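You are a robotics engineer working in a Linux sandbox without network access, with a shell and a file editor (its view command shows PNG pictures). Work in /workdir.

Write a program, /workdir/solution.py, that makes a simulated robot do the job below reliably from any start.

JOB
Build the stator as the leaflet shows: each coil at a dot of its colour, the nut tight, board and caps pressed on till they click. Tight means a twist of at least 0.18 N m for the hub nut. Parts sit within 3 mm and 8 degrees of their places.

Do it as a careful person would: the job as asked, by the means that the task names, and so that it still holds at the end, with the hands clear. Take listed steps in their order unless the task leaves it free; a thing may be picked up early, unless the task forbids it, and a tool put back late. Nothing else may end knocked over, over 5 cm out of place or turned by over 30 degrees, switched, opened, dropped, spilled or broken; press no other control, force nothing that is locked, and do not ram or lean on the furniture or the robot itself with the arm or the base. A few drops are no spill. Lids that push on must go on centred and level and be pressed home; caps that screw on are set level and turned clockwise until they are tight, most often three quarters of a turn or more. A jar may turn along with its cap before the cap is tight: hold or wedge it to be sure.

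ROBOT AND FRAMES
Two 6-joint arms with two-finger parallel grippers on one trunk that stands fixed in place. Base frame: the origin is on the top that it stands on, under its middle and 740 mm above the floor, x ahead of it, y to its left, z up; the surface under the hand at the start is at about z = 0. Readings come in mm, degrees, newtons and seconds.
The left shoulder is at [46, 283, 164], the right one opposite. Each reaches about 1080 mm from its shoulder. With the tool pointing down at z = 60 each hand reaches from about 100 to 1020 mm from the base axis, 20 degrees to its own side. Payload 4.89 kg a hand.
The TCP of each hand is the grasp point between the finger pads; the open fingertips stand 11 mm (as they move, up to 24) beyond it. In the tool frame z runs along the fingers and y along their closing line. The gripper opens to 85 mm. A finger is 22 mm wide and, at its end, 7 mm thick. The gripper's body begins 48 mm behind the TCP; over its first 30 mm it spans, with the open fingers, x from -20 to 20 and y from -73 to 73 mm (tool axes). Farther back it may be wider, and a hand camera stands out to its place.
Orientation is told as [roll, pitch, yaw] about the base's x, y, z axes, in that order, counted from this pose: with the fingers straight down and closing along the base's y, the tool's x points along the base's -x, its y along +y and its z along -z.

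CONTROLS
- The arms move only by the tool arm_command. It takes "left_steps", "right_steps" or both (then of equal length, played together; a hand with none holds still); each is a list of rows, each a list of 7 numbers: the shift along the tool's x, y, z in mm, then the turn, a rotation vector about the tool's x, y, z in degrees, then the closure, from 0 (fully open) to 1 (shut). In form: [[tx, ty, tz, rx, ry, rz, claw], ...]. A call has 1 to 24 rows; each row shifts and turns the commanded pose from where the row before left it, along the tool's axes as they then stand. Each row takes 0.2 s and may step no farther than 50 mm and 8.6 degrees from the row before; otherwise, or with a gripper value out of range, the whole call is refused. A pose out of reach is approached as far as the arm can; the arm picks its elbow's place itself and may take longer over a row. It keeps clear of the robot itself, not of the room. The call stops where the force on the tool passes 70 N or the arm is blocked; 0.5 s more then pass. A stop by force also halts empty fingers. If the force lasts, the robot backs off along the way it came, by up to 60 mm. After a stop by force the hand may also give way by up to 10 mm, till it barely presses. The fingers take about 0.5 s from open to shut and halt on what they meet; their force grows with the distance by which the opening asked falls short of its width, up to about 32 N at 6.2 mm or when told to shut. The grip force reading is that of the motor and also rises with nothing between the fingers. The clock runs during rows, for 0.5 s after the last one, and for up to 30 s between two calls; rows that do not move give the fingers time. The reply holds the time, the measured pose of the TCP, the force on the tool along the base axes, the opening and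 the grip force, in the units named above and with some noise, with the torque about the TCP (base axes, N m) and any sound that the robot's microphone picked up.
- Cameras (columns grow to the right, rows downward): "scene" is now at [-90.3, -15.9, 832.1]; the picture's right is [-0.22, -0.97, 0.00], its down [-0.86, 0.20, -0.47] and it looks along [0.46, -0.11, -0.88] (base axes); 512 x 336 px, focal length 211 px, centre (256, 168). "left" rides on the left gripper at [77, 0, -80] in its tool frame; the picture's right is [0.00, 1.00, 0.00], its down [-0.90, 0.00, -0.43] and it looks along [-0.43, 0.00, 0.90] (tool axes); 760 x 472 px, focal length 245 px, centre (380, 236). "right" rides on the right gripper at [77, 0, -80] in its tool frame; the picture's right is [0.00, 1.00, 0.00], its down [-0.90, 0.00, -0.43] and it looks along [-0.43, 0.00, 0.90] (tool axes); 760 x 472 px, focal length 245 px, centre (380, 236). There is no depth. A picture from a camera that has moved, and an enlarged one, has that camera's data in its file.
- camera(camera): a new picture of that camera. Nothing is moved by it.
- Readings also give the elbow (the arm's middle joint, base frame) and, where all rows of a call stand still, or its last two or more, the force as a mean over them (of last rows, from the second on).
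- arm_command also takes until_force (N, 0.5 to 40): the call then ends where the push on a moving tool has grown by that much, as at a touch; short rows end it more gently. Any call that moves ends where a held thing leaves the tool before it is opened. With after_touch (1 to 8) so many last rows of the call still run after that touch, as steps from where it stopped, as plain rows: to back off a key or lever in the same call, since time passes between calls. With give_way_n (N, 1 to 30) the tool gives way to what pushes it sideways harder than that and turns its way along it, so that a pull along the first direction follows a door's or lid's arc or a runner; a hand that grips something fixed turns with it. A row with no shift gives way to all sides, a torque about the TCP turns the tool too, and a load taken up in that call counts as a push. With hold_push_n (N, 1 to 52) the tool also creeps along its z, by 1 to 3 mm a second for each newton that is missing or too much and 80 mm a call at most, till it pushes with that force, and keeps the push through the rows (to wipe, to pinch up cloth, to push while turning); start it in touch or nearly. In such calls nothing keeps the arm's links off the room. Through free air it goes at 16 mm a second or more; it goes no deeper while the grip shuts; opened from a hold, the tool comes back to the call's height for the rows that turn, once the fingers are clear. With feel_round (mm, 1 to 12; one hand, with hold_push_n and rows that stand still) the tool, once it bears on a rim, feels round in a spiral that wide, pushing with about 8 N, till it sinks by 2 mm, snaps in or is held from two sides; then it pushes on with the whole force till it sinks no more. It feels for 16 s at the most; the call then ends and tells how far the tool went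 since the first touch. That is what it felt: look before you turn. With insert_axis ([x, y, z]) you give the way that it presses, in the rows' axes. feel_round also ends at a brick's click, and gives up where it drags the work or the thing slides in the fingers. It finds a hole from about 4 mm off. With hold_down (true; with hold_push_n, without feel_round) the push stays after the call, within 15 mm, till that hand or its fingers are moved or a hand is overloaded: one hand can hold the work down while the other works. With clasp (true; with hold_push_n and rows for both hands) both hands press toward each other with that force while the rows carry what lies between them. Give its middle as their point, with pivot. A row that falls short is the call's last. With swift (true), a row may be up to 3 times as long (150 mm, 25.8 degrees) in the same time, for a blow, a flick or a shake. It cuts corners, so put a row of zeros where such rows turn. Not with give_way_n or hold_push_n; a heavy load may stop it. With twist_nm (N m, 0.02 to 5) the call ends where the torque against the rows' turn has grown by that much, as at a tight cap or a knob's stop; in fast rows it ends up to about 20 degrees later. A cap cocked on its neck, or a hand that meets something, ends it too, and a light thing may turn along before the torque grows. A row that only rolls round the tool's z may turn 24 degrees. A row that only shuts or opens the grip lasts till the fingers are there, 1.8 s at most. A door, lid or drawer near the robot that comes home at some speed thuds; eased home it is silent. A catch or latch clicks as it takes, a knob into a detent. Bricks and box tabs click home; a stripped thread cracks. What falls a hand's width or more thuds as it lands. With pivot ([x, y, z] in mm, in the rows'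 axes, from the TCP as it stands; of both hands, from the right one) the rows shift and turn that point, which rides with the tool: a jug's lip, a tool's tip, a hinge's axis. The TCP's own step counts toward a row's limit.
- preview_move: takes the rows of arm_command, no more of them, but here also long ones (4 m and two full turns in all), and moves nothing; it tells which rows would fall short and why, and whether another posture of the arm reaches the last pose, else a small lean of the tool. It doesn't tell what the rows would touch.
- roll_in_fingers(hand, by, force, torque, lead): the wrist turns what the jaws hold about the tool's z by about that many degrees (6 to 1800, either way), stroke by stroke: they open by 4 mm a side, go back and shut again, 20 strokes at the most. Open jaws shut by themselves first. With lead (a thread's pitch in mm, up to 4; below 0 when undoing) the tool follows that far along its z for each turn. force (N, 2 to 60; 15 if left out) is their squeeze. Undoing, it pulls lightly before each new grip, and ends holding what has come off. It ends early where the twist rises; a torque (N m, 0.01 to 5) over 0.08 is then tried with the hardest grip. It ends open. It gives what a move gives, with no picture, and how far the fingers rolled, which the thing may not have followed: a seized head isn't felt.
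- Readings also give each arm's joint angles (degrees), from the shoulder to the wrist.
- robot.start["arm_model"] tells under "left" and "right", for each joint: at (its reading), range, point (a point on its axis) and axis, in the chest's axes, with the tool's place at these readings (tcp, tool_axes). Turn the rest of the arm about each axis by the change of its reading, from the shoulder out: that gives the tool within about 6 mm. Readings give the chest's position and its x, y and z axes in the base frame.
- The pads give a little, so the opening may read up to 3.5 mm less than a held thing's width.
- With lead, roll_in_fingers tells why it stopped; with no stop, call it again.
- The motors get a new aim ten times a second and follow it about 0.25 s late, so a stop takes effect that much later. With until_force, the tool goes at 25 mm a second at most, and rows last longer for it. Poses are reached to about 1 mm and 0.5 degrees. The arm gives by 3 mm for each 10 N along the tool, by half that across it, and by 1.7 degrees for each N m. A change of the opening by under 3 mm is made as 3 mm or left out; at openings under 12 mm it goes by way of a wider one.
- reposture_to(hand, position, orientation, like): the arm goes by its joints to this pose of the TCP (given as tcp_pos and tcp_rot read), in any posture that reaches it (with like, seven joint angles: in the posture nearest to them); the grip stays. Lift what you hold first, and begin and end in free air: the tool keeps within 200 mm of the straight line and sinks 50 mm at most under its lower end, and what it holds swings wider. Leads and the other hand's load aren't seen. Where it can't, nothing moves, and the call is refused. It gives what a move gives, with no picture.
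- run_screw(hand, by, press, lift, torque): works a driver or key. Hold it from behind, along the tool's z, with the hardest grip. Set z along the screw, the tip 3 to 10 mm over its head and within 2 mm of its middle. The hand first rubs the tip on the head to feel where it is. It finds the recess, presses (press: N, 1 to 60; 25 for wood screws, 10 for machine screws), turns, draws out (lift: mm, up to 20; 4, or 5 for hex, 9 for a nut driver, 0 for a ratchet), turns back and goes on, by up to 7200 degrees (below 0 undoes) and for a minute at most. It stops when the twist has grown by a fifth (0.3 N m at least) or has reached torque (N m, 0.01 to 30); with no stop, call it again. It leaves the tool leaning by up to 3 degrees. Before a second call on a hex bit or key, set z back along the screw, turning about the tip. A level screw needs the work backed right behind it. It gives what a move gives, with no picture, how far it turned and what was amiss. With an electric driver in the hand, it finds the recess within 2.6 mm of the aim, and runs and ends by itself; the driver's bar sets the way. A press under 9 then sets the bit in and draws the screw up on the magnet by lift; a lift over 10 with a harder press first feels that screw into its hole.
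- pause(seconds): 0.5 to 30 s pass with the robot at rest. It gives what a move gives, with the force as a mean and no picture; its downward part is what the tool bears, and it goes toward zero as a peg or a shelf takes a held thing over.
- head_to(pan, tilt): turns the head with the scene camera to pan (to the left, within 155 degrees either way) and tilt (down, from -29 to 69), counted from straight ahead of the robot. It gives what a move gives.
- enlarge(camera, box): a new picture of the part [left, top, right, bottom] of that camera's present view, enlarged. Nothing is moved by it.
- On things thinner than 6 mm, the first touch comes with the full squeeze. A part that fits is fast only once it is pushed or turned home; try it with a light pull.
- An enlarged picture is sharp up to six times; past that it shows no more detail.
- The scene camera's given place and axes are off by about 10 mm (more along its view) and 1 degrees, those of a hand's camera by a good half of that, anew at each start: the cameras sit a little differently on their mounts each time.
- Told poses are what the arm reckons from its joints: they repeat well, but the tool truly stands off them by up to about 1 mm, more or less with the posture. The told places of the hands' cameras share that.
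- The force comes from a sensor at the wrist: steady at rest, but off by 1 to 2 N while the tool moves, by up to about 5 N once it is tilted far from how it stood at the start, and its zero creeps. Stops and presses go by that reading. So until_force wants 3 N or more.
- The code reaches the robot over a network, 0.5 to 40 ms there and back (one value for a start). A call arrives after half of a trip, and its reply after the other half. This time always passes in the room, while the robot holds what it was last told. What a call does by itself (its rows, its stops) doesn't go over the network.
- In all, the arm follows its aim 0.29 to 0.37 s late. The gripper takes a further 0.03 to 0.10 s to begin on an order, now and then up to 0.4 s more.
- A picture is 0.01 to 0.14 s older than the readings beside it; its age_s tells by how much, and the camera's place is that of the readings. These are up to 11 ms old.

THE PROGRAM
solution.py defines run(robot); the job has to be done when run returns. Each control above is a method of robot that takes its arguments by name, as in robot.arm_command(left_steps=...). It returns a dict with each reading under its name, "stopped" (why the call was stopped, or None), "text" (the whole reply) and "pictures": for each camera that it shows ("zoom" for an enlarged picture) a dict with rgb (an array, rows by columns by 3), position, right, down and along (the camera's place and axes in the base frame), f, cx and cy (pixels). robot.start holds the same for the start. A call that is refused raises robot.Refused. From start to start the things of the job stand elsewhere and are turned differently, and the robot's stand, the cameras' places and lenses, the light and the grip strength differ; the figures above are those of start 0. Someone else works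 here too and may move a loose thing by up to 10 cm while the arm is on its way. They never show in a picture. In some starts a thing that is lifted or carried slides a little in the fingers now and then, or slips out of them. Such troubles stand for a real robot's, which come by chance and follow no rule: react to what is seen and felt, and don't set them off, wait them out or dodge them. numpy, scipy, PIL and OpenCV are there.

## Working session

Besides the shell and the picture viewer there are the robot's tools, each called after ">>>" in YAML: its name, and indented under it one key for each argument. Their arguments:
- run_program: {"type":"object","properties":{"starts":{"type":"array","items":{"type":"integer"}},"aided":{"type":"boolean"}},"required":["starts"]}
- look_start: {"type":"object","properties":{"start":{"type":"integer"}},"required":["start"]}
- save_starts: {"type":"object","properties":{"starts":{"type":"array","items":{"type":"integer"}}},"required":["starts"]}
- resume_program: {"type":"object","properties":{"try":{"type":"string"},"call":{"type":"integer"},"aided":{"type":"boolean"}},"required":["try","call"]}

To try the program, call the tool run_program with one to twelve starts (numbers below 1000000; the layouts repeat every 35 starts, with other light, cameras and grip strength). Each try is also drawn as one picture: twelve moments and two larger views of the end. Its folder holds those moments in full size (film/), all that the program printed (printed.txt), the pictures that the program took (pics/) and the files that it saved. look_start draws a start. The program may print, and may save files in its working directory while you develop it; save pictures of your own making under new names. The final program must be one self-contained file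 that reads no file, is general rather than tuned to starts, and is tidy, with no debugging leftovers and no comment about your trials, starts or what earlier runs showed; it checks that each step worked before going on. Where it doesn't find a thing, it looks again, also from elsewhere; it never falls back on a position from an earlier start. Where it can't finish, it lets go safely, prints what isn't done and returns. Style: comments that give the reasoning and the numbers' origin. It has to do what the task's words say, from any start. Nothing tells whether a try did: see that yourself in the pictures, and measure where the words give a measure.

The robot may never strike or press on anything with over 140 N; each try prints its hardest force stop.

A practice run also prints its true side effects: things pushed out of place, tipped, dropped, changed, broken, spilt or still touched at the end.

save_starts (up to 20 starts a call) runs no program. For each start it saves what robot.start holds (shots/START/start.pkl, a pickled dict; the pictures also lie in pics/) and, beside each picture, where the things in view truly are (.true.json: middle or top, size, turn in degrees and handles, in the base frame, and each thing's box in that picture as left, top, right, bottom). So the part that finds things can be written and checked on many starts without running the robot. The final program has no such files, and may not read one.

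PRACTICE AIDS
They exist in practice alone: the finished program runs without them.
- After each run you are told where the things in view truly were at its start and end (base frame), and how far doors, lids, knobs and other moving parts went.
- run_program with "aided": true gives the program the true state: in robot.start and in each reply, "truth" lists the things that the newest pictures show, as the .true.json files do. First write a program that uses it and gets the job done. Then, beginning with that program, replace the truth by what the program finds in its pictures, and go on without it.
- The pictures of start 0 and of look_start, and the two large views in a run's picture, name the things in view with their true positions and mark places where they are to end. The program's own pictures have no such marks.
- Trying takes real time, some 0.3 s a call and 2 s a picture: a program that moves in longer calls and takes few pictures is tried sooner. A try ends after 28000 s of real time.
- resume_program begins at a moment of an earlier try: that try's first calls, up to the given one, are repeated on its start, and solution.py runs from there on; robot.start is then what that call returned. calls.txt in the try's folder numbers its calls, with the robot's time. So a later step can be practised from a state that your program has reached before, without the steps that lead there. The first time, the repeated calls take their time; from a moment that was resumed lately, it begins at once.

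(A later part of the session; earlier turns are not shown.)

```bash
cd /workdir; cat src/80_builder.py
```

```text
# ---------------------------------------------------------------------------------------------
# Choosing grips, and putting the parts in
# ---------------------------------------------------------------------------------------------

LEANS = (0, -7, 7, -15, 15, -22, 22, -30, 30, -38, 38, -45, 45)     # of the tool, for a part to be put down
ASIDES = (0, -4, 4, -8, 8)              # off the pads' middle, to keep a finger's corner clear
MOST_LEAN = 56                          # a hand that leans more would meet the bench
HOME = 1.5                              # how far above its seat a part may seem once it is home


@dataclass(eq=False)
class Plan:
    """Which hand takes which part how, and in what pose it then puts it on the bench; with no
    such end it takes the part to its seat."""
    cost: float
    arm: Arm
    part: Part
    hold: Hold
    end: np.ndarray = None

    @property
    def tool(self):
        grip = self.hold.grip
        return self.part.pose @ grip.frame @ turn(Z * grip.skew) @ inverse(self.hold.pose @ grip.frame)


def cheapest(plans, count, alike):
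    """The cheapest feasible plans, no two of them alike."""
    chosen = []
    for plan in sorted(plans, key=lambda plan: plan.cost):
        if len(chosen) < count and np.isfinite(plan.cost) and not any(alike(plan, other) for other in chosen):
            chosen.append(plan)
    return chosen


class Builder(Workplace):
    def base(self, seat):
        """The shape and the last known pose of what a seat is measured from."""
        if seat.on_plate:
            return next(part.thing for part in self.seated.values() if part.kind is TERMINAL_PLATE)
        return DOT_RING, self.hub

    def parts_for(self, seat):
        return [part for part in self.loose if part.kind is seat.kind]

    def hand_costs(self, arm, poses, terrain, opening):
        costs = terrain.tightness(poses, opening)
        fits = np.isfinite(costs)
        if fits.any():
            costs[fits] += self.effort(arm, poses[fits], self.space(arm, terrain, opening))
        return costs

    def picks(self, part, grips, terrain, freely):
        """Plans, as yet without an end, for the best ways to take a part with these grips. If it
        is taken freely, the hand may lean, grip off centre and stay above what is in its way."""
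        up = part.pose[2, :3]
        floor = (part.kind.shape.corners @ up).min() + 1.8
        options = {}
        for grip, lean in itertools.product(grips, LEANS if freely else [0]):
            axes = part.pose @ grip.frame @ turn(Y * lean)
            if abs(axes[2, 1]) < 0.5 and axes[2, 2] > np.cos(np.radians(MOST_LEAN)):
                for aside in ASIDES if freely else [0]:
                    hold = Hold(part.kind, grip, inverse(grip.tool(lean, aside, up, floor)))
                    flaws = 8 * abs(axes[2, 1]) + abs(aside) / 16 + grip.risk
                    options.setdefault(grip.gape, []).append(Plan(flaws, None, part, hold))
        plans = {arm: [] for arm in self.arms}
        for gape, group in options.items():
            tools = np.array([option.tool for option in group])
            lacks = 1.5 - terrain.headroom(terrain.tight, carry(tools, hand_points(round(gape))))
            for option, lack in zip(group, freely * np.maximum(lacks, 0) / -tools[:, 2, 2]):
                option.hold.pose = shift(Z * lack) @ option.hold.pose
            group = [option for option in group if option.hold.cover > 0.2]
            tools = np.array([option.tool for option in group])
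            for arm in self.arms if group else []:
                plans[arm] += [replace(option, cost=option.cost + cost + 2 * (1 - option.hold.cover), arm=arm)
                               for option, cost in zip(group, self.hand_costs(arm, tools, terrain, gape))]

        def alike(a, b):
            return a.hold.grip.gape == b.hold.grip.gape and np.abs(a.tool - b.tool)[:3, :3].max() < 0.12

        return [plan for arm in self.arms for plan in cheapest(plans[arm], 10, alike)]

    def end_costs(self, arm, hold, ends, terrain, lean=MOST_LEAN):
        """What it costs to put a held part in each of these poses, the tool leaning so far at most."""
        tools = ends @ inverse(hold.pose)
        costs = np.where(-tools[:, 2, 2] > np.cos(np.radians(lean)), 0, np.inf)
        fits = np.isfinite(costs)
        if fits.any():
            costs[fits] += self.hand_costs(arm, tools[fits], terrain, hold.grip.release)
        return costs

    def best_seating(self, arm, hold, seat, terrain):
        """The least cost of putting a held part in its seat, and the part's pose there."""
        ends = self.base(seat)[1] @ seat.place @ np.array(seat.kind.likenesses)
        # The hand pushes and rolls along its own axis, so a part must not have swung far in it.
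        costs = self.end_costs(arm, hold, shift(Z * HOME) @ ends, terrain, 3 if seat.kind is HUB_NUT else 10)
        if seat.kind is HUB_NUT:        # the wrist needs room for its strokes
            costs += np.nan_to_num(np.abs(backward(arm.side, ends @ inverse(hold.pose))[:, 5])) / 30
        return costs.min(), ends[costs.argmin()]

    def open_spots(self, arm, near, terrain):
        """Free spots of the bench where a hand can work at ease: the nearest, and a few farther off."""
        spots = self.spots[(map_values(terrain.widest, self.spots) == 0) & (map_values(terrain.inland, self.spots) > 150)]
        spots = spots[np.argsort(np.linalg.norm(spots - near, axis=1))]
        spots = np.vstack([spots[:12], spots[12:150:6]])
        tools = np.array([shift(spot + 30 * Z) @ spin @ DOWN for spot in spots for spin in spins(90)])
        room = self.space(arm, terrain).column_clearance(tools.reshape(-1, 4, 4))
        return spots[(room.reshape(-1, 4) > 25).sum(1) >= 3][:20]

    def relays(self, pick, spots, terrain):
        """The plan completed in each of twelve headings, by the best spot to put the part on."""
        if len(spots) == 0:
            return []
        standing = pick.hold.kind.standing(inverse(pick.hold.grip.frame))
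        ends = np.array([[shift(spot) @ spin @ standing for spot in spots] for spin in spins(30)])
        costs = (self.end_costs(pick.arm, pick.hold, ends.reshape(-1, 4, 4), terrain).reshape(12, -1)
                 + np.linalg.norm(spots - pick.part.pose[:3, 3], axis=1) / 150)
        return [replace(pick, cost=pick.cost + row.min(), end=poses[row.argmin()])
                for row, poses in zip(costs, ends)]

    def moves(self, part, grips, terrain):
        """A few different plans that take a part to an open spot, the cheapest first."""
        picks = self.picks(part, grips, terrain, freely=True)
        spots = {arm: self.open_spots(arm, part.pose[:3, 3], terrain) for arm in {pick.arm for pick in picks}}
        return cheapest([plan for pick in picks for plan in self.relays(pick, spots[pick.arm], terrain)], 8,
                        lambda a, b: np.less(part.kind.gap(a.end, b.end), (100, 40)).all())

    def first_step(self, part, seat, stops, terrain):
        """The first step of a way to the seat with so many stops on the bench, or None. At its
        last stop the part is stood upright; the stops before move or turn it till that is possible."""
        kind = part.kind
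        if stops == 0:
            grips = [grip for grip in kind.grips if grip.assembles and (part.pose @ grip.frame)[2, 2] > 0.95]
            plans = self.picks(part, grips, terrain, freely=False)
            for plan in plans:
                plan.cost += self.best_seating(plan.arm, plan.hold, seat, terrain)[0]
            return next(iter(cheapest(plans, 1, None)), None)
        for grips in kind.grips_by_rest[:1] if stops == 1 else kind.grips_by_rest[1:]:
            for plan in self.moves(part, grips, terrain):
                if self.first_step(Part(kind, plan.end), seat, stops - 1, terrain):
                    return plan
        return None

    def plan(self, parts, seat):
        """The first step of the shortest and easiest way to take one of these parts to the seat.
        Where there is none, it is to take a neighbour out of the way."""
        for stops in range(4):
            plans = [self.first_step(part, seat, stops, self.terrain(without=part)) for part in parts]
            if any(plans):
                return min(filter(None, plans), key=lambda plan: plan.cost)
        gaps = {other: min(apart(other.pose, part.pose)[0] for part in parts) - other.kind.shape.radius
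                for other in self.loose if other.kind is not seat.kind}
        for other in sorted((other for other in gaps if gaps[other] < 60), key=gaps.get):
            plans = self.moves(other, other.kind.grips_by_rest[0], self.terrain(without=other))
            if plans:
                return plans[0]
        raise Lost(f"no hand can take the {seat.kind.name} to its seat", parts[0].pose[:3, 3])

    def above(self, arm, tool, least=0.0):
        """The lowest pose over tool, and at least that far over it, where the hand may travel."""
        space = self.space(arm, self.terrain(), arm.opening if arm.hold else arm.opening_asked, arm.hold)
        return shift(Z * max(space.lifts(tool[None])[0], least)) @ tool

    def look_again(self, plan):
        """Corrects a part's pose from just above it; it may have been moved in the meantime."""
        arm, part = plan.arm, plan.part
        kind, middle = part.kind, part.corners.mean(0)
        view = self.look(arm, middle, 2 * kind.shape.radius + 40).behind(self.things(without=part))
        floor = map_values(self.terrain(without=part).tight, part.corners).min()
        resting = recognise(view, kind, middle, floor, kind.rests, 14)
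        as_known = recognise(view, kind, middle, part.corners[:, 2].min(), [[kind.standing(part.pose)]], 14)
        score, pose = resting if resting[0] > 0.9 * as_known[0] else as_known
        log("look", kind.name, round(score, 2), pose[:3, 3], difference(part.pose, pose), round(resting[0], 2), picture=(view, kind.shape, pose))
        if score < SURE:
            self.setbacks.append((arm, plan.tool))      # so that the next look is from another side
            raise Lost(f"the {kind.name} is not at {middle.round()}", middle)
        part.pose = pose

    def approach(self, seat):
        """Takes a hand over a part for this seat, and gives the plan for it."""
        def is_over(plan):
            distance, angle = apart(arm.pose, self.above(arm, plan.tool, 50))
            return plan.arm is arm and plan.hold.grip.gape == arm.opening_asked and max(distance, angle) < 20

        plan = self.plan(self.parts_for(seat), seat)
        for _ in range(8):
            arm = plan.arm
            parts = [plan.part] if plan.part.kind is seat.kind else self.parts_for(seat)
            arm.opening_asked = plan.hold.grip.gape
            self.go(arm, self.above(arm, plan.tool, 50))
            self.look_again(plan)
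            while is_over(plan := self.plan(parts, seat)):
                over = self.above(arm, plan.tool, 50)
                if arm.would_reach([over] + straight(over, plan.tool, 15)):
                    return plan
                log("refused", arm.name, plan.tool[:3, 3], plan.tool[:3, 2], self.space(arm, self.terrain(), arm.opening).column_clearance(plan.tool[None]))
                self.setbacks.append((arm, plan.tool))
        raise Lost(f"the {seat.kind.name} seems to lie differently at each look", plan.part.pose[:3, 3])

    def pick(self, plan):
        arm, grip, place = plan.arm, plan.hold.grip, plan.part.pose[:3, 3]
        arm.settle_on(self.above(arm, plan.tool, 50))
        arm.lower(plan.tool[2, 3], 4)
        if arm.pose[2, 3] > plan.tool[2, 3] + 3:
            raise Lost(f"the fingers were stopped on the way to the {plan.part.kind.name}", place)
        arm.follow([arm.aim] * 2)
        arm.set_opening(grip.width - 7)         # the full squeeze
        log("grip", arm.name, arm.opening, difference(plan.tool, arm.pose), arm.force)
        if not -3.5 < arm.opening - grip.width < 1.5:
            raise Lost(f"the fingers shut to {arm.opening:.0f} mm on the {plan.part.kind.name}", place)
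        self.loose.remove(plan.part)
        # The pads centre the part between them; otherwise it stays where it was seen.
        offset = difference(plan.tool, arm.pose)[:3] * [1, 0, 1]
        arm.hold = Hold(plan.hold.kind, grip, shift(-offset) @ plan.hold.pose)

    def check_hold(self, arm):
        hold = arm.hold
        middle = apply(arm.pose @ hold.pose, hold.kind.shape.corners).mean(0)
        view = arm.look(middle, 2.2 * hold.kind.shape.radius)
        pose, share = see_hold(view, hold, arm.pose)
        log("hold", round(share, 2), pose[:3, 3] - hold.pose[:3, 3], difference(np.eye(4), pose @ inverse(hold.pose))[3:], picture=(view, hold.kind.shape, arm.pose @ pose))
        if share > 0.3:
            hold.pose = pose

    def measure_base(self, arm, seat):
        """The pose of hub or plate as this hand sees it from here. The arm's own error differs from
        posture to posture, and the plate has some play."""
        shape, pose = self.base(seat)
        others = [thing for thing in self.things() if thing[1] is not pose or thing[0] is HUB]
        if arm.hold:
            others.append((arm.hold.kind.shape, arm.pose @ arm.hold.pose))
        view = self.look(arm, apply(pose, shape.corners).mean(0), 110).behind(others)
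        pose, share = fit_edges([view], shape, pose, [1.5, 1.5, 0.7, 0.3, 0.3, 2], widest=2.2)
        log("base", round(share, 2), pose[:3, 3], difference(self.base(seat)[1], pose), picture=(view, shape, pose))
        if share < 0.4:
            raise Trouble(f"the place for the {seat.name} is not in sight")
        return pose

    def withdraw(self, arm):
        """Rises slowly, straight up, till the hand is clear or the arm has no more room."""
        top = self.above(arm, arm.pose, np.clip(200 - arm.pose[2, 3], 0, 50))
        way = np.array(straight(arm.pose, top, 5))
        room = self.space(arm, self.terrain(), arm.opening).clearance(backward(arm.side, way))
        arm.rise(np.cumprod(room >= min(room[0], 0) - 6).mean() * (top - arm.pose)[2, 3], 6)

    def let_go(self, arm):
        opening, arm.hold = arm.hold.grip.release, None
        arm.set_opening(opening)

    def put_down(self, arm, end):
        """Stands the held part on the bench."""
        kind = arm.hold.kind
        self.go(arm, self.above(arm, end @ inverse(arm.hold.pose)))
        self.check_hold(arm)
        tool = end @ inverse(arm.hold.pose)
        arm.settle_on(self.above(arm, tool))
        arm.lower(tool[2, 3] + 6, 4) or arm.lower(tool[2, 3] - 3, 1, force=3)
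        log("down", arm.pose[2, 3] - tool[2, 3], arm.force)
        if arm.pose[2, 3] > tool[2, 3] + 4:
            raise Trouble(f"something is in the way at {end[:3, 3].round()}")
        self.let_go(arm)
        self.loose.append(Part(kind, end))
        self.withdraw(arm)

    def line_up(self, arm, seat):
        """Brings the held part right over its seat. Gives the part's pose in that seat."""
        terrain = self.terrain()

        def seating():
            cost, end = self.best_seating(arm, arm.hold, seat, terrain)
            if not np.isfinite(cost):
                raise Trouble(f"the {seat.name} cannot be put in as it is held")
            return end

        end = seating()
        place = inverse(self.base(seat)[1]) @ end
        stance = self.above(arm, end @ inverse(arm.hold.pose))
        if seat.kind is TERMINAL_PLATE:         # right under it, the dots would be hidden
            stances = np.array([self.above(arm, stance @ shift(polar(90, angle))) for angle in range(90, 271, 30)])
            stance = stances[(self.hand_costs(arm, stances, terrain, arm.opening) + stances[:, 2, 3] / 20
                              + np.abs(np.linspace(-1, 1, 7))).argmin()]
        self.go(arm, stance)
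        self.check_hold(arm)
        seating()
        end = self.measure_base(arm, seat) @ place
        arm.settle_on(self.above(arm, end @ inverse(arm.hold.pose)))
        return end

    def feel_down(self, arm, seat, z):
        """Lowers the tool toward height z till the part rests on its seat or its catch. Where it
        lands on a rim instead, the hand feels round for the way in."""
        for _ in range(3):
            arm.lower(z - 3, 2)
            log("touch", arm.pose[2, 3] - z, arm.force, arm.heard)
            if arm.pose[2, 3] < z + seat.catch + HOME:
                return
            reply = arm.follow([arm.aim] * 3, hold_push_n=8, feel_round=3)
            log("felt", arm.pose[2, 3] - z, arm.force)
        raise Trouble(f"the {seat.name} stops {arm.pose[2, 3] - z:.0f} mm above its seat")

    def press(self, arm, seat, z):
        """Pushes harder and harder till it clicks; such fits take up to 45 N."""
        for push in (20, 35, 50):
            if "snap" not in arm.heard:
                arm.push(push)
                log("press", push, arm.pose[2, 3] - z, arm.force, arm.heard)
        if "snap" not in arm.heard:
            raise Trouble(f"the {seat.name} did not click")

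    def tighten(self, arm, z):
        """Runs the nut down its thread, about six turns of 2 mm, and tightens it with some margin."""
        for _ in range(5):
            reply = arm.call("roll_in_fingers", hand=arm.name, by=1800, force=25, torque=0.3, lead=2)
            arm.aim, arm.opening_asked = arm.pose, arm.opening
            log("roll", arm.pose[2, 3] - z, reply["stopped"], reply.get("fingers rolled"), arm.opening)
            if reply["stopped"]:
                break
        if "torque asked" not in str(reply["stopped"]) or arm.pose[2, 3] > z + 4:
            arm.hold = None             # the rolling ends with the fingers open
            raise Lost("the nut has not come tight on the spacer", arm.pose[:3, 3])

    def see_seated(self, view, seat, ends):
        """The part that a picture shows in about one of these poses; None if it is not there."""
        shape, view = seat.kind.shape, view.behind(self.things())
        starts = itertools.product(ends, spins(10, 60) if seat.kind is HUB_NUT else AS_IS,
                                   [polar(0, 0)] + [polar(1.2, angle) for angle in (0, 120, 240)])
        fits = [(*fit_edges([view], shape, shift(aside) @ end @ spin, [1, 1, 1, 1, 1, 4]), end)
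                for end, spin, aside in starts]
        pose, share, end = max(fits, key=lambda fit: fit[1])
        log("confirm", round(share, 2), difference(end, pose), picture=(view, shape, pose))
        return Part(seat.kind, pose) if share > 0.45 and apart(end, pose)[0] < 3 else None

    def drive_home(self, arm, seat, end):
        """Takes the held part from right over its seat into it, lets go and checks by eye."""
        z, arm.heard = (end @ inverse(arm.hold.pose))[2, 3], ""
        self.feel_down(arm, seat, z)
        if seat.kind is HUB_NUT:
            self.tighten(arm, z)
        elif seat.catch:
            self.press(arm, seat, z)
        self.felt_home.add(seat)
        self.let_go(arm)
        self.withdraw(arm)
        shape = seat.kind.shape
        part = self.see_seated(self.look(arm, apply(end, shape.corners).mean(0), 2.4 * shape.radius), seat, [end])
        if part is None:
            raise Lost(f"the {seat.name} is not seen in its seat", end[:3, 3])
        self.seated[seat] = part

    def check_seat(self, seat):
        """A part that went missing near its seat may well be in it, or lie on its catch."""
        home = self.base(seat)[1] @ seat.place
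        rises = [0] if seat in self.felt_home else np.arange(0, seat.catch + 1, 2)
        for skip in (0, 5):
            view = self.go_and_look(home[:3, 3], 200, 2.4 * seat.kind.shape.radius + seat.catch, skip=skip)
            part = self.see_seated(view, seat, [shift(Z * rise) @ home for rise in rises])
            if part is None:
                continue
            if seat in self.felt_home or not seat.catch:
                self.seated[seat] = part
            else:
                self.loose.append(part)
            return
        self.felt_home.discard(seat)

    def back_off(self):
        """Takes the hands clear after a trouble; one that holds no known part opens first."""
        for arm in self.arms:
            if not self.is_parked(arm):
                if arm.hold is None and arm.opening_asked < arm.opening - 2:
                    arm.set_opening(arm.opening + 8)
                self.withdraw(arm)

    def put_aside(self, arm):
        terrain = self.terrain()
        held = Plan(0, arm, Part(arm.hold.kind, arm.pose @ arm.hold.pose), arm.hold)
        plans = cheapest(self.relays(held, self.open_spots(arm, arm.pose[:3, 3], terrain), terrain), 1, None)
        if not plans:
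            raise Trouble(f"there is no room to put the {arm.hold.kind.name} down")
        self.put_down(arm, plans[0].end)

    def take(self, seat):
        """Picks up a part for this seat. One that cannot go there yet is put down elsewhere."""
        plan = self.approach(seat)
        try:
            self.pick(plan)
        except Trouble:
            self.setbacks.append((plan.arm, plan.tool))
            raise
        home = self.base(seat)[1] @ seat.place
        if plan.end is not None:
            self.put_down(plan.arm, plan.end)
        elif apart(home, plan.part.pose)[0] < seat.catch + 3:       # already on its stud or thread
            self.drive_home(plan.arm, seat, shift(Z * (home - plan.part.pose)[2, 3]) @ plan.part.pose)

    def recover(self, seat, trouble):
        """Takes the hands clear after a trouble, and finds again whatever it may have moved."""
        if isinstance(trouble, Lost):
            self.forget(trouble.place, 120)
        self.back_off()
        if isinstance(trouble, Lost):
            if np.hypot(*(trouble.place - self.hub[:3, 3])[:2]) < 120:
                self.check_seat(seat)
            self.search(trouble.place)

    def fill(self, seat):
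        """Gets a part into its seat. After a trouble it goes on from what it then finds; a part
        that twice will not go in is put down and taken anew."""
        trouble, tries = None, 0
        for _ in range(30):
            arm = next((arm for arm in self.arms if arm.hold), None)
            try:
                if trouble:
                    self.recover(seat, trouble)
                elif arm and tries < 2:
                    tries += 1
                    self.drive_home(arm, seat, self.line_up(arm, seat))
                elif arm:
                    self.put_aside(arm)
                else:
                    if not self.parts_for(seat):
                        self.search()
                    if not self.parts_for(seat):
                        print(f"the {seat.kind.name} was not found")
                        break
                    tries = 0
                    self.take(seat)
                trouble = None
            except Trouble as new_trouble:
                trouble = new_trouble
                print(trouble)
                log("trouble", fatal=True)
            if seat in self.seated:
                return
        raise Trouble(f"the {seat.name} could not be put in")

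    def leave(self):
        """Puts down what is still held and takes both hands well away."""
        steps = [self.back_off] + [functools.partial(self.put_aside, arm) for arm in self.arms if arm.hold]
        for step in steps + [functools.partial(self.park, arm) for arm in self.arms]:
            try:
                step()
            except Trouble as trouble:
                print(trouble)


def run(robot):
    builder = Builder(robot)
    try:
        builder.set_up()
        builder.search()
        for seat in SEATS:
            builder.fill(seat)
    except Trouble as trouble:
        print(f"Stopped: {trouble}")
    builder.leave()
    undone = [seat.name for seat in SEATS if seat not in builder.seated]
    print("Not done: " + ", ".join(undone) if undone else "The stator is built.")
```

```bash
cd /workdir; cat src/70_workplace.py src/60_arm.py
```

```text
# ---------------------------------------------------------------------------------------------
# The workplace: what is known of it, and moving and looking in it
# ---------------------------------------------------------------------------------------------

# The idle arm points back and outward, hand 420 mm up: its shoulder then leaves the most room.
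PARKED = np.array([-150.0, -10, 88, 78, 90, 0])
SIGHT = unit(np.array([-0.12, 0, 1]))   # in the tool's frame: a line of sight clear of the fingers


class Workplace:
    def __init__(self, robot):
        self.robot = robot
        self.arms = [Arm(robot, name) for name in SIDES]
        self.ground = np.full(MAP_SIZE, UNKNOWN, np.int16)
        for side in SIDES.values():
            self.lower_ground(shoulder(side), 290)
        self.hub = self.leaflet = None
        self.fixtures = [(MAST_FOOT, np.eye(4))]
        self.trays, self.spots = [], []         # spots are places of bare bench
        self.loose, self.seated = [], {}        # the parts that lie about; the part in each seat
        self.setbacks = []                      # (arm, pose) where a hand had a trouble
        self.felt_home = set()                  # the seats whose part was felt or heard to go home

    def lower_ground(self, place, radius):
        """Notes that nothing there is taller than a coil in its tray."""
        cv2.circle(self.ground, map_cells(place)[::-1].astype(int), int(radius / MAP_CELL), LOOSE, -1)

    def things(self, without=None):
        """(shape, pose) of all that is known, but for the trays."""
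        return self.fixtures + [part.thing for part in [*self.loose, *self.seated.values()]
                                if part is not without]

    def terrain(self, without=None):
        return Terrain(self.ground, self.things(without) + [(TRAY, tray) for tray in self.trays])

    def other(self, arm):
        return self.arms[arm is self.arms[0]]

    def space(self, arm, terrain, opening=FULL_OPENING, hold=None, other_links=None):
        """The room of an arm, by default with the other one parked."""
        if other_links is None:
            other_links = forward(-arm.side, PARKED)[1][0]
        return Space(arm.side, terrain, other_links, opening, hold)

    def is_parked(self, arm):
        return np.abs(arm.joints - PARKED).max() < 3

    def park(self, arm):
        if not self.is_parked(arm):
            arm.travel(forward(arm.side, PARKED)[0][0],
                       self.space(arm, self.terrain(), arm.opening, other_links=self.other(arm).links))

    def go(self, arm, goal):
        self.park(self.other(arm))
        opening = arm.opening if arm.hold else arm.opening_asked
        try:
            arm.travel(goal, self.space(arm, self.terrain(), opening, arm.hold))
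        except Trouble as trouble:
            if not isinstance(trouble, Lost):
                self.setbacks.append((arm, goal))
            raise

    def effort(self, arm, poses, space):
        """What it costs to take the tool to each pose: 1 for each 100 degrees of the joints, and up
        to 6 as the clearance shrinks; infinite where there is none. Each setback at about that pose
        costs 3, and counts as 4 mm less clearance."""
        setbacks = np.zeros(len(poses))
        for pose in (pose for other, pose in self.setbacks if other is arm):
            gaps = poses - pose
            setbacks += (np.hypot(*gaps[:, :2, 3].T) < 30) & (np.abs(gaps[:, :3, :3]).max((1, 2)) < 0.4)
        room = space.column_clearance(poses) - 4 * setbacks
        travel = np.abs(backward(arm.side, poses) - arm.joints) @ [1, 1, 1, 0.5, 0.5, 0.3]
        return np.where(room > 0, travel / 100 + np.interp(room, [0, 10, 25], [6, 2, 0]) + 3 * setbacks, np.inf)

    def viewpoints(self, target, distance, slant, unlike):
        """(arm, pose) for looks at a place from about that distance, the easiest first. slant is
        the sine of the best angle off the vertical. Where a picture is given, the line of sight is
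        at least 30 degrees off that one's."""
        terrain, options = self.terrain(), []
        axes = [spin @ turn(Y * lean) @ DOWN for lean in (0, -20, 20, -40) for spin in spins(30)]
        poses = np.array([shift(target) @ each @ shift(-CAMERA_PLACE - SIGHT * distance) for each in axes])
        for arm in self.arms:
            space = self.space(arm, terrain)
            poses = np.array([shift(Z * lift) @ pose for lift, pose in zip(space.lifts(poses), poses)])
            for pose, cost in zip(poses, self.effort(arm, poses, space)):
                sight = np.array([apply(pose, CAMERA_PLACE), target])
                way = sight[0] - target
                if np.isinf(cost) or unlike and unit(way) @ unit(unlike.eye - target) > np.cos(np.radians(30)):
                    continue
                own = forward(arm.side, backward(arm.side, pose))[1][0, :5]
                gaps = segment_gaps(sight, np.concatenate([own, space.other_links, MAST]))
                gap = (gaps - np.r_[LINK_RADII[:5], LINK_RADII, MAST_RADII]).min()
                cost += 5 * abs(np.hypot(*unit(way)[:2]) - slant) + 6 * abs(np.linalg.norm(way) / distance - 1)
                if terrain.headroom(terrain.tight, np.linspace(target + 25 * unit(way), sight[0], 60)) < 0:
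                    cost += 4                   # something is in the way
                options.append((cost + max(30 - gap, 0) / 6, arm, pose))
        return [option[1:] for option in sorted(options, key=lambda option: option[0])]

    def look(self, arm, target=None, size=None):
        """A hand's picture, less what shows the robot."""
        links = zip([*arm.links[:7], *self.other(arm).links, *MAST], [*LINK_RADII[:7], *LINK_RADII, *MAST_RADII])
        return arm.look(target, size).without(capsules=links)

    def go_and_look(self, target, distance, size, skip=0, slant=0.0, unlike=None):
        """Takes a hand to a viewpoint, leaving out the first few, and gives its picture."""
        for arm, pose in self.viewpoints(target, distance, slant, unlike)[skip:skip + 3]:
            try:
                self.go(arm, pose)
            except Trouble as trouble:
                print(trouble)
                continue
            return self.look(arm, target, size)
        raise Trouble(f"no hand can look at {np.round(target)}")

    def find_hub(self):
        """The head's picture tells where to look; a hand's camera must then see the twelve dots."""
        head = self.robot.start["pictures"]["scene"]
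        view = View(head, white_balance(head["rgb"]))
        guess = guess_hub(view, view.on_level(view.centre, 50), 450)
        for skip, around in enumerate([None, (350, 0), (350, 300), (350, -300), (150, 0)]):
            if around is not None:
                target = np.array([*around, 0.0])
                guess = guess_hub(self.go_and_look(target, 500, 800), target, 300)
            view = self.go_and_look(guess[:3, 3] + 73 * Z, 350, 220, skip=skip)
            ring = find_dots(view, guess, 45, range(0, 180, 5))
            if ring is not None:
                return shift([*ring[:2, 3], 0]) @ turn(Z * heading(ring[:3, 0]))
        raise Trouble("the hub was not found")

    def calibrate_camera(self, arm):
        """Turns the hand over the hub: low above its middle, and high to either side of it. Gives
        the hub's pose as this hand sees it, and the close and the wide pictures."""
        space, sightings, wide = self.space(arm, self.terrain()), [], []
        for share, (aside, back) in zip(np.linspace(0, 1, 5), [(0, 0), (110, 150), (0, 0), (-110, 150), (0, 0)]):
            poses = shift(self.hub[:3, 3] + Z * 155) @ np.array(spins(15)) @ DOWN @ shift([0, aside, -back])
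            poses = poses[(space.column_clearance(poses) > 10) & (space.lifts(poses) < 40)]
            if len(poses) == 0:
                continue
            poses = poses[np.argsort(backward(arm.side, poses)[:, 5])]
            pose = poses[round(share * (len(poses) - 1))]
            self.go(arm, shift(Z * space.lifts(pose[None])) @ pose)
            view = arm.look(self.hub[:3, 3] + 73 * Z, 120)
            ring = find_dots(view, self.hub, 20, (-3, 0, 3))
            if ring is not None:
                sightings.append((view, arm.pose, ring))
            wide.append(self.look(arm))
        if len(sightings) < 4:
            raise Trouble(f"the {arm.name} camera does not show the hub's dots")
        close, tools, rings = zip(*sightings)
        arm.camera_error, hub, miss = calibrate(close, tools, rings)
        log(arm.name, difference(np.eye(4), arm.camera_error), hub[:2, 3], heading(hub[:3, 0]), miss)
        if miss > 0.5:
            raise Trouble(f"the {arm.name} camera's pictures of the hub disagree by {miss:.1f} mm")
        for view in [*close, *wide]:
            view.camera = view.told @ arm.camera_error
        return hub, list(close), wide

    def set_up(self):
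        """Finds the fixed things and calibrates the cameras."""
        self.hub = self.find_hub()
        self.lower_ground(self.hub[:3, 3], 180)         # the leaflet is farther off than this
        self.fixtures.append((HUB, self.hub))
        hubs, close, wide = zip(*map(self.calibrate_camera, sorted(self.arms, key=self.is_parked)))
        self.hub = face_key(sum(close, []), hubs[0] @ nudge(difference(*hubs) / 2))
        self.leaflet, score = find_leaflet([view.without(self.fixtures) for view in sum(wide, [])], self.hub)
        log("leaflet", self.leaflet[:2, 3], heading(self.leaflet[:3, 0]), score, "key", heading(self.hub[:3, 0]))
        if score < 0.45:
            raise Trouble("the leaflet was not found")
        self.fixtures[1:] = [(HUB, self.hub), (LEAFLET, self.leaflet)]
        # The station's bench is 1400 mm long and ends up to 670 mm before the leaflet, with free
        # air before it. What lies beyond its ends and behind the rail stays unknown.
        for front, height in ((-800, LOOSE), (-670, 0)):
            outline = map_cells(apply(self.leaflet, box((front, RAIL), (-700, 700), (0, 0))))
            cv2.fillConvexPoly(self.ground, cv2.convexHull(outline[:, ::-1].astype(np.int32)), height)

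    def tiles(self, sweep):
        """Places whose pictures together cover the bench; each sweep has them elsewhere."""
        busy = min(self.arms, key=self.is_parked)
        columns = sorted(np.array([-480, -160, 160, 480]) + (0, 110, -110)[sweep % 3],
                         key=lambda y: np.linalg.norm(apply(self.leaflet, [0, y, 0]) - shoulder(busy.side)))
        return [apply(self.leaflet, [x - 60 * (sweep % 3), y, 0]) for number, y in enumerate(columns)
                for x in (-380, -140, 100)[::(-1) ** number] if x < 0 or abs(y) > LEAFLET_HALF]

    def sweep(self, places, skip):
        """Wide pictures of those places that a hand can look at."""
        for place in places:
            try:
                yield self.go_and_look(place, 440, 400, skip=skip)
            except Trouble as trouble:
                print(trouble)

    def missing(self):
        """The kind of each part that is still needed and whose place is not known."""
        kinds = [seat.kind for seat in SEATS if seat not in self.seated]
        for part in self.loose:
            kinds.remove(part.kind)
        return kinds

    def news(self, view):
        """A picture without what is known already. Only the hub and what is built on it are left
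        in, for a part may have fallen there."""
        built = [(HUB, self.hub)] + [part.thing for part in self.seated.values()]
        others = [thing for thing in self.fixtures if thing[0] is not HUB] + [part.thing for part in self.loose]
        return view.without(others).knowing(built)

    def examine(self, part):
        """Looks closely at a supposed part from two sides. Gives the part as it lies, or None."""
        middle, size = part.corners.mean(0), 2 * part.kind.shape.radius + 90
        try:
            first = self.go_and_look(middle, 220, size, slant=0.3)
            views = [first, self.go_and_look(middle, 220, size, slant=0.3, unlike=first)]
        except Trouble as trouble:
            print(trouble)
            return None
        score, pose = recognise_freely([self.news(view).behind(self.things()) for view in views], part.kind, middle)
        for view in views:
            log("examine", part.kind.name, round(score, 2), pose[:3, 3], pose[2, :3], middle, picture=(view, part.kind.shape, pose))
        return Part(part.kind, pose) if score > SURE else None

    def survey(self, number):
        """Looks over the whole bench, for each number from other sides, and finds the trays and
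        the bare spots anew. Gives the pictures."""
        views = list(self.sweep(self.tiles(number), 3 * number))
        emptied = [view.without(self.things()) for view in views]
        places, chart = chart_bench(emptied, self.hub[:3, 3])
        self.trays = find_trays(emptied, places, chart)
        bare = (cv2.erode(cv2.blur(chart, (5, 5)), disc(12)) > 0.3) & (map_values(self.ground, places) == 0)
        self.spots = places[::10, ::10][bare[::10, ::10]] * [1, 1, 0]
        log("trays", [(tray[:2, 3], heading(tray[:3, 0])) for tray in self.trays], len(self.spots))
        return views

    def search(self, near=None):
        """Looks for the missing parts: first twice at the place where one was lost, then all over
        the bench. What is seen poorly, or lies right where the trouble was, is examined."""
        looks = [] if near is None else [functools.partial(self.sweep, [near * [1, 1, 0]], skip) for skip in (0, 8)]
        looks += [functools.partial(self.survey, number) for number in range(3)]
        dismissed = []
        for number, look in enumerate(looks):
            if not self.missing():
                return
            views, terrain = [self.news(view) for view in look()], self.terrain()
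            sightings = [sighting for view in views for sighting in
                         spot_parts(view, self.missing(), terrain, near is not None or number > 0)]
            for _, score, part in sorted(sightings, key=lambda sighting: (sighting[0], -sighting[1])):
                if not self.is_new(part, dismissed):
                    continue
                log("seen", part.kind.name, part.pose[:3, 3].round(), part.pose[2, :3].round(1), round(score, 2))
                if score < SURE or near is not None and np.hypot(*(part.pose[:3, 3] - near)[:2]) < 30:
                    dismissed.append(part)
                    part = self.examine(part)
                if part and self.is_new(part, []):
                    self.loose.append(part)

    def is_new(self, part, dismissed):
        """Whether such a part is missing, and this one is neither known nor was looked at in vain."""
        alike = [other for other in [*self.seated.values(), *dismissed] if other.kind is part.kind]
        return part.kind in self.missing() and not any(part.overlaps(other) for other in self.loose + alike)

    def forget(self, place, radius):
        self.loose = [part for part in self.loose if np.linalg.norm((part.pose[:3, 3] - place)[:2]) > radius]


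# ---------------------------------------------------------------------------------------------
# One arm with its gripper and camera
# ---------------------------------------------------------------------------------------------

CAMERA_PLACE = np.array([76.0, 0, -80])         # in the tool's frame
ROW_SHIFT, ROW_TURN = 40, 7.5                   # a little under the limits of a row
GIVE = 0.3                                      # mm that the arm yields to each newton along the tool


def straight(start, end, step=ROW_SHIFT):
    """Evenly spaced poses from start (left out) to end."""
    six = difference(start, end)
    count = int(np.ceil(max(np.linalg.norm(six[:3]) / step, np.linalg.norm(six[3:]) / ROW_TURN, 1)))
    return [start @ nudge(six * (k + 1) / count) for k in range(count)]


class Arm:
    """Rows add to the pose last commanded, not to the pose reached, so that pose is kept as aim.
    The arm may end up to 1 mm short of its aim, but only along the way that it last went."""

    def __init__(self, robot, name):
        self.robot, self.name, self.side = robot, name, SIDES[name]
        self.read(robot.start)
        self.aim, self.opening_asked = self.pose, FULL_OPENING
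        self.first_picture = robot.start["pictures"][name]
        self.gains = white_balance(self.first_picture["rgb"])
        self.mount = inverse(self.pose) @ told_camera(self.first_picture)
        self.camera_error = np.eye(4)           # the true camera in the frame of the told one
        self.hold, self.heard = None, ""

    def read(self, reply):
        angles = Rotation.from_euler("xyz", reply[f"{self.name}_tcp_rot"], degrees=True)
        self.pose = make_pose(angles.as_matrix(), reply[f"{self.name}_tcp_pos"]) @ DOWN
        self.opening = reply[f"{self.name}_gripper_width"]
        self.force = np.array(reply[f"{self.name}_contact_force"], float)
        self.joints = np.delete(reply[f"{self.name}_joint angles"], 2)      # a fixed place-holder

    @property
    def links(self):
        return forward(self.side, self.joints)[1][0]

    def call(self, control, **arguments):
        try:
            reply = getattr(self.robot, control)(**arguments)
        except self.robot.Refused as refusal:
            raise Trouble(f"{control} was refused: {refusal}") from refusal
        self.read(reply)
        self.heard += str(reply.get("heard") or "")
        return reply

    def rows(self, poses):
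        """The argument that takes this hand from its aim through the poses."""
        claw = float(np.clip(1 - self.opening_asked / FULL_OPENING, 0, 1))
        steps = zip([self.aim] + poses, poses)
        return {f"{self.name}_steps": [[*difference(a, b).tolist(), claw] for a, b in steps]}

    def would_reach(self, poses):
        """Whether the robot itself finds that the hand can go through these nearby poses."""
        return "fall short" not in self.robot.preview_move(**self.rows(poses))["text"]

    def follow(self, poses, **options):
        """Plays one row for each pose. Gives the last reply, which tells of a stop."""
        for first in range(0, len(poses), 24):
            chunk = poses[first:first + 24]
            reply = self.call("arm_command", **self.rows(chunk), **options)
            self.aim = chunk[-1]
            distance, angle = apart(self.pose, self.aim)
            # Half a degree of doubt about the aim grows to 8 mm over a long way.
            if reply["stopped"] or distance > 2.5 or angle > 1.5:
                self.aim = self.pose
            if "hold_push_n" in options and not reply["stopped"]:
                self.aim = self.pose @ shift(Z * GIVE * max(-self.force @ self.pose[:3, 2], 0))
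            if self.hold and self.opening < self.hold.grip.width - 4.5:
                name, self.hold = self.hold.kind.name, None
                raise Lost(f"the {name} has left the fingers", self.pose[:3, 3])
            if reply["stopped"]:
                break
            if (distance > 15 or angle > 4) and not options:
                raise Trouble(f"the {self.name} arm ended {distance:.0f} mm short of its aim")
        return reply

    def move(self, poses):
        """Goes through free air; two still rows let the arm settle for a picture."""
        reply = self.follow(poses + poses[-1:] * 2)
        if reply["stopped"]:
            raise Trouble(f"the {self.name} arm was stopped: {reply['stopped']}")

    def rise(self, height, step=12):
        """After a move straight up or down, the pose read is the aim, to 0.15 mm sideways."""
        self.move(straight(self.aim, shift(Z * height) @ self.aim, step))
        self.aim = self.pose

    def settle_on(self, goal):
        """Comes onto a nearby pose from just above, till it is met to 0.25 mm sideways."""
        for _ in range(3):
            over = shift(Z * 4) @ goal
            self.move(straight(self.aim, over, 12) + [over, goal])
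            self.aim = self.pose
            if np.linalg.norm((self.pose - goal)[:2, 3]) < 0.25 and apart(self.pose, goal)[1] < 0.3:
                return

    def lower(self, z, step, force=5):
        """Goes straight down to height z, or till it touches. Tells whether it touched."""
        goal = shift(Z * (z - self.aim[2, 3])) @ self.aim
        return bool(self.follow(straight(self.aim, goal, step), until_force=force)["stopped"])

    def push(self, force):
        """Pushes along the tool for a moment, and eases off again."""
        self.follow([self.aim] * 8, hold_push_n=force)
        self.follow(straight(self.aim, self.pose, 4))

    def set_opening(self, opening):
        self.opening_asked = opening
        return self.follow([self.aim] * 2)

    def travel(self, goal, space):
        """Goes straight up till it is clear of things, across by a free way, and straight down."""
        ends = np.array([self.aim, goal])
        start, end = (shift(Z * lift) @ pose for lift, pose in zip(space.lifts(ends), ends))
        for margin in (25, 10, 0):
            corners = space.route(start, end, margin)
            if corners is not None:
                break
        else:
            raise Trouble(f"the {self.name} arm has no free way to {goal[:3, 3].round()}")
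        # The arm follows 0.3 s late and would cut corners, so it stands still at each of them.
        poses = straight(self.aim, start, 15) + [start]
        for a, b in zip(corners, corners[1:]):
            fine = forward(self.side, np.linspace(a, b, 21))[0]
            pace = np.max([apart(*pair) for pair in zip(fine, fine[1:])], axis=0) * 20
            count = int(np.ceil(max(pace[0] / ROW_SHIFT, pace[1] / ROW_TURN, np.abs(b - a).max() / 8, 1)))
            leg = list(forward(self.side, np.linspace(a, b, count + 1)[1:])[0])
            poses += leg + leg[-1:] * 2
        self.move(poses + straight(end, goal, 20))

    def look(self, target=None, size=None):
        """A picture that spans size mm, top to bottom, around a target; else the whole view."""
        if target is None:
            picture = self.robot.camera(camera=self.name)["pictures"][self.name]
        else:
            wide = self.first_picture
            height, width = wide["rgb"].shape[:2]
            x, y, z = apply(inverse(self.pose @ self.mount @ self.camera_error), target)
            share = np.clip(wide["f"] * size / z / height, 1 / 6, 1)    # sharp up to six times
            half = np.array([width, height]) * share / 2
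            centre = np.clip(np.array([x, y]) * wide["f"] / z + [wide["cx"], wide["cy"]],
                             half, [width, height] - half)
            frame = np.r_[centre - half, centre + half].round().astype(int).tolist()
            picture = self.robot.enlarge(camera=self.name, box=frame)["pictures"]["zoom"]
        return View(picture, self.gains, self.camera_error, [(finger_shape(self.opening), self.pose)])
```

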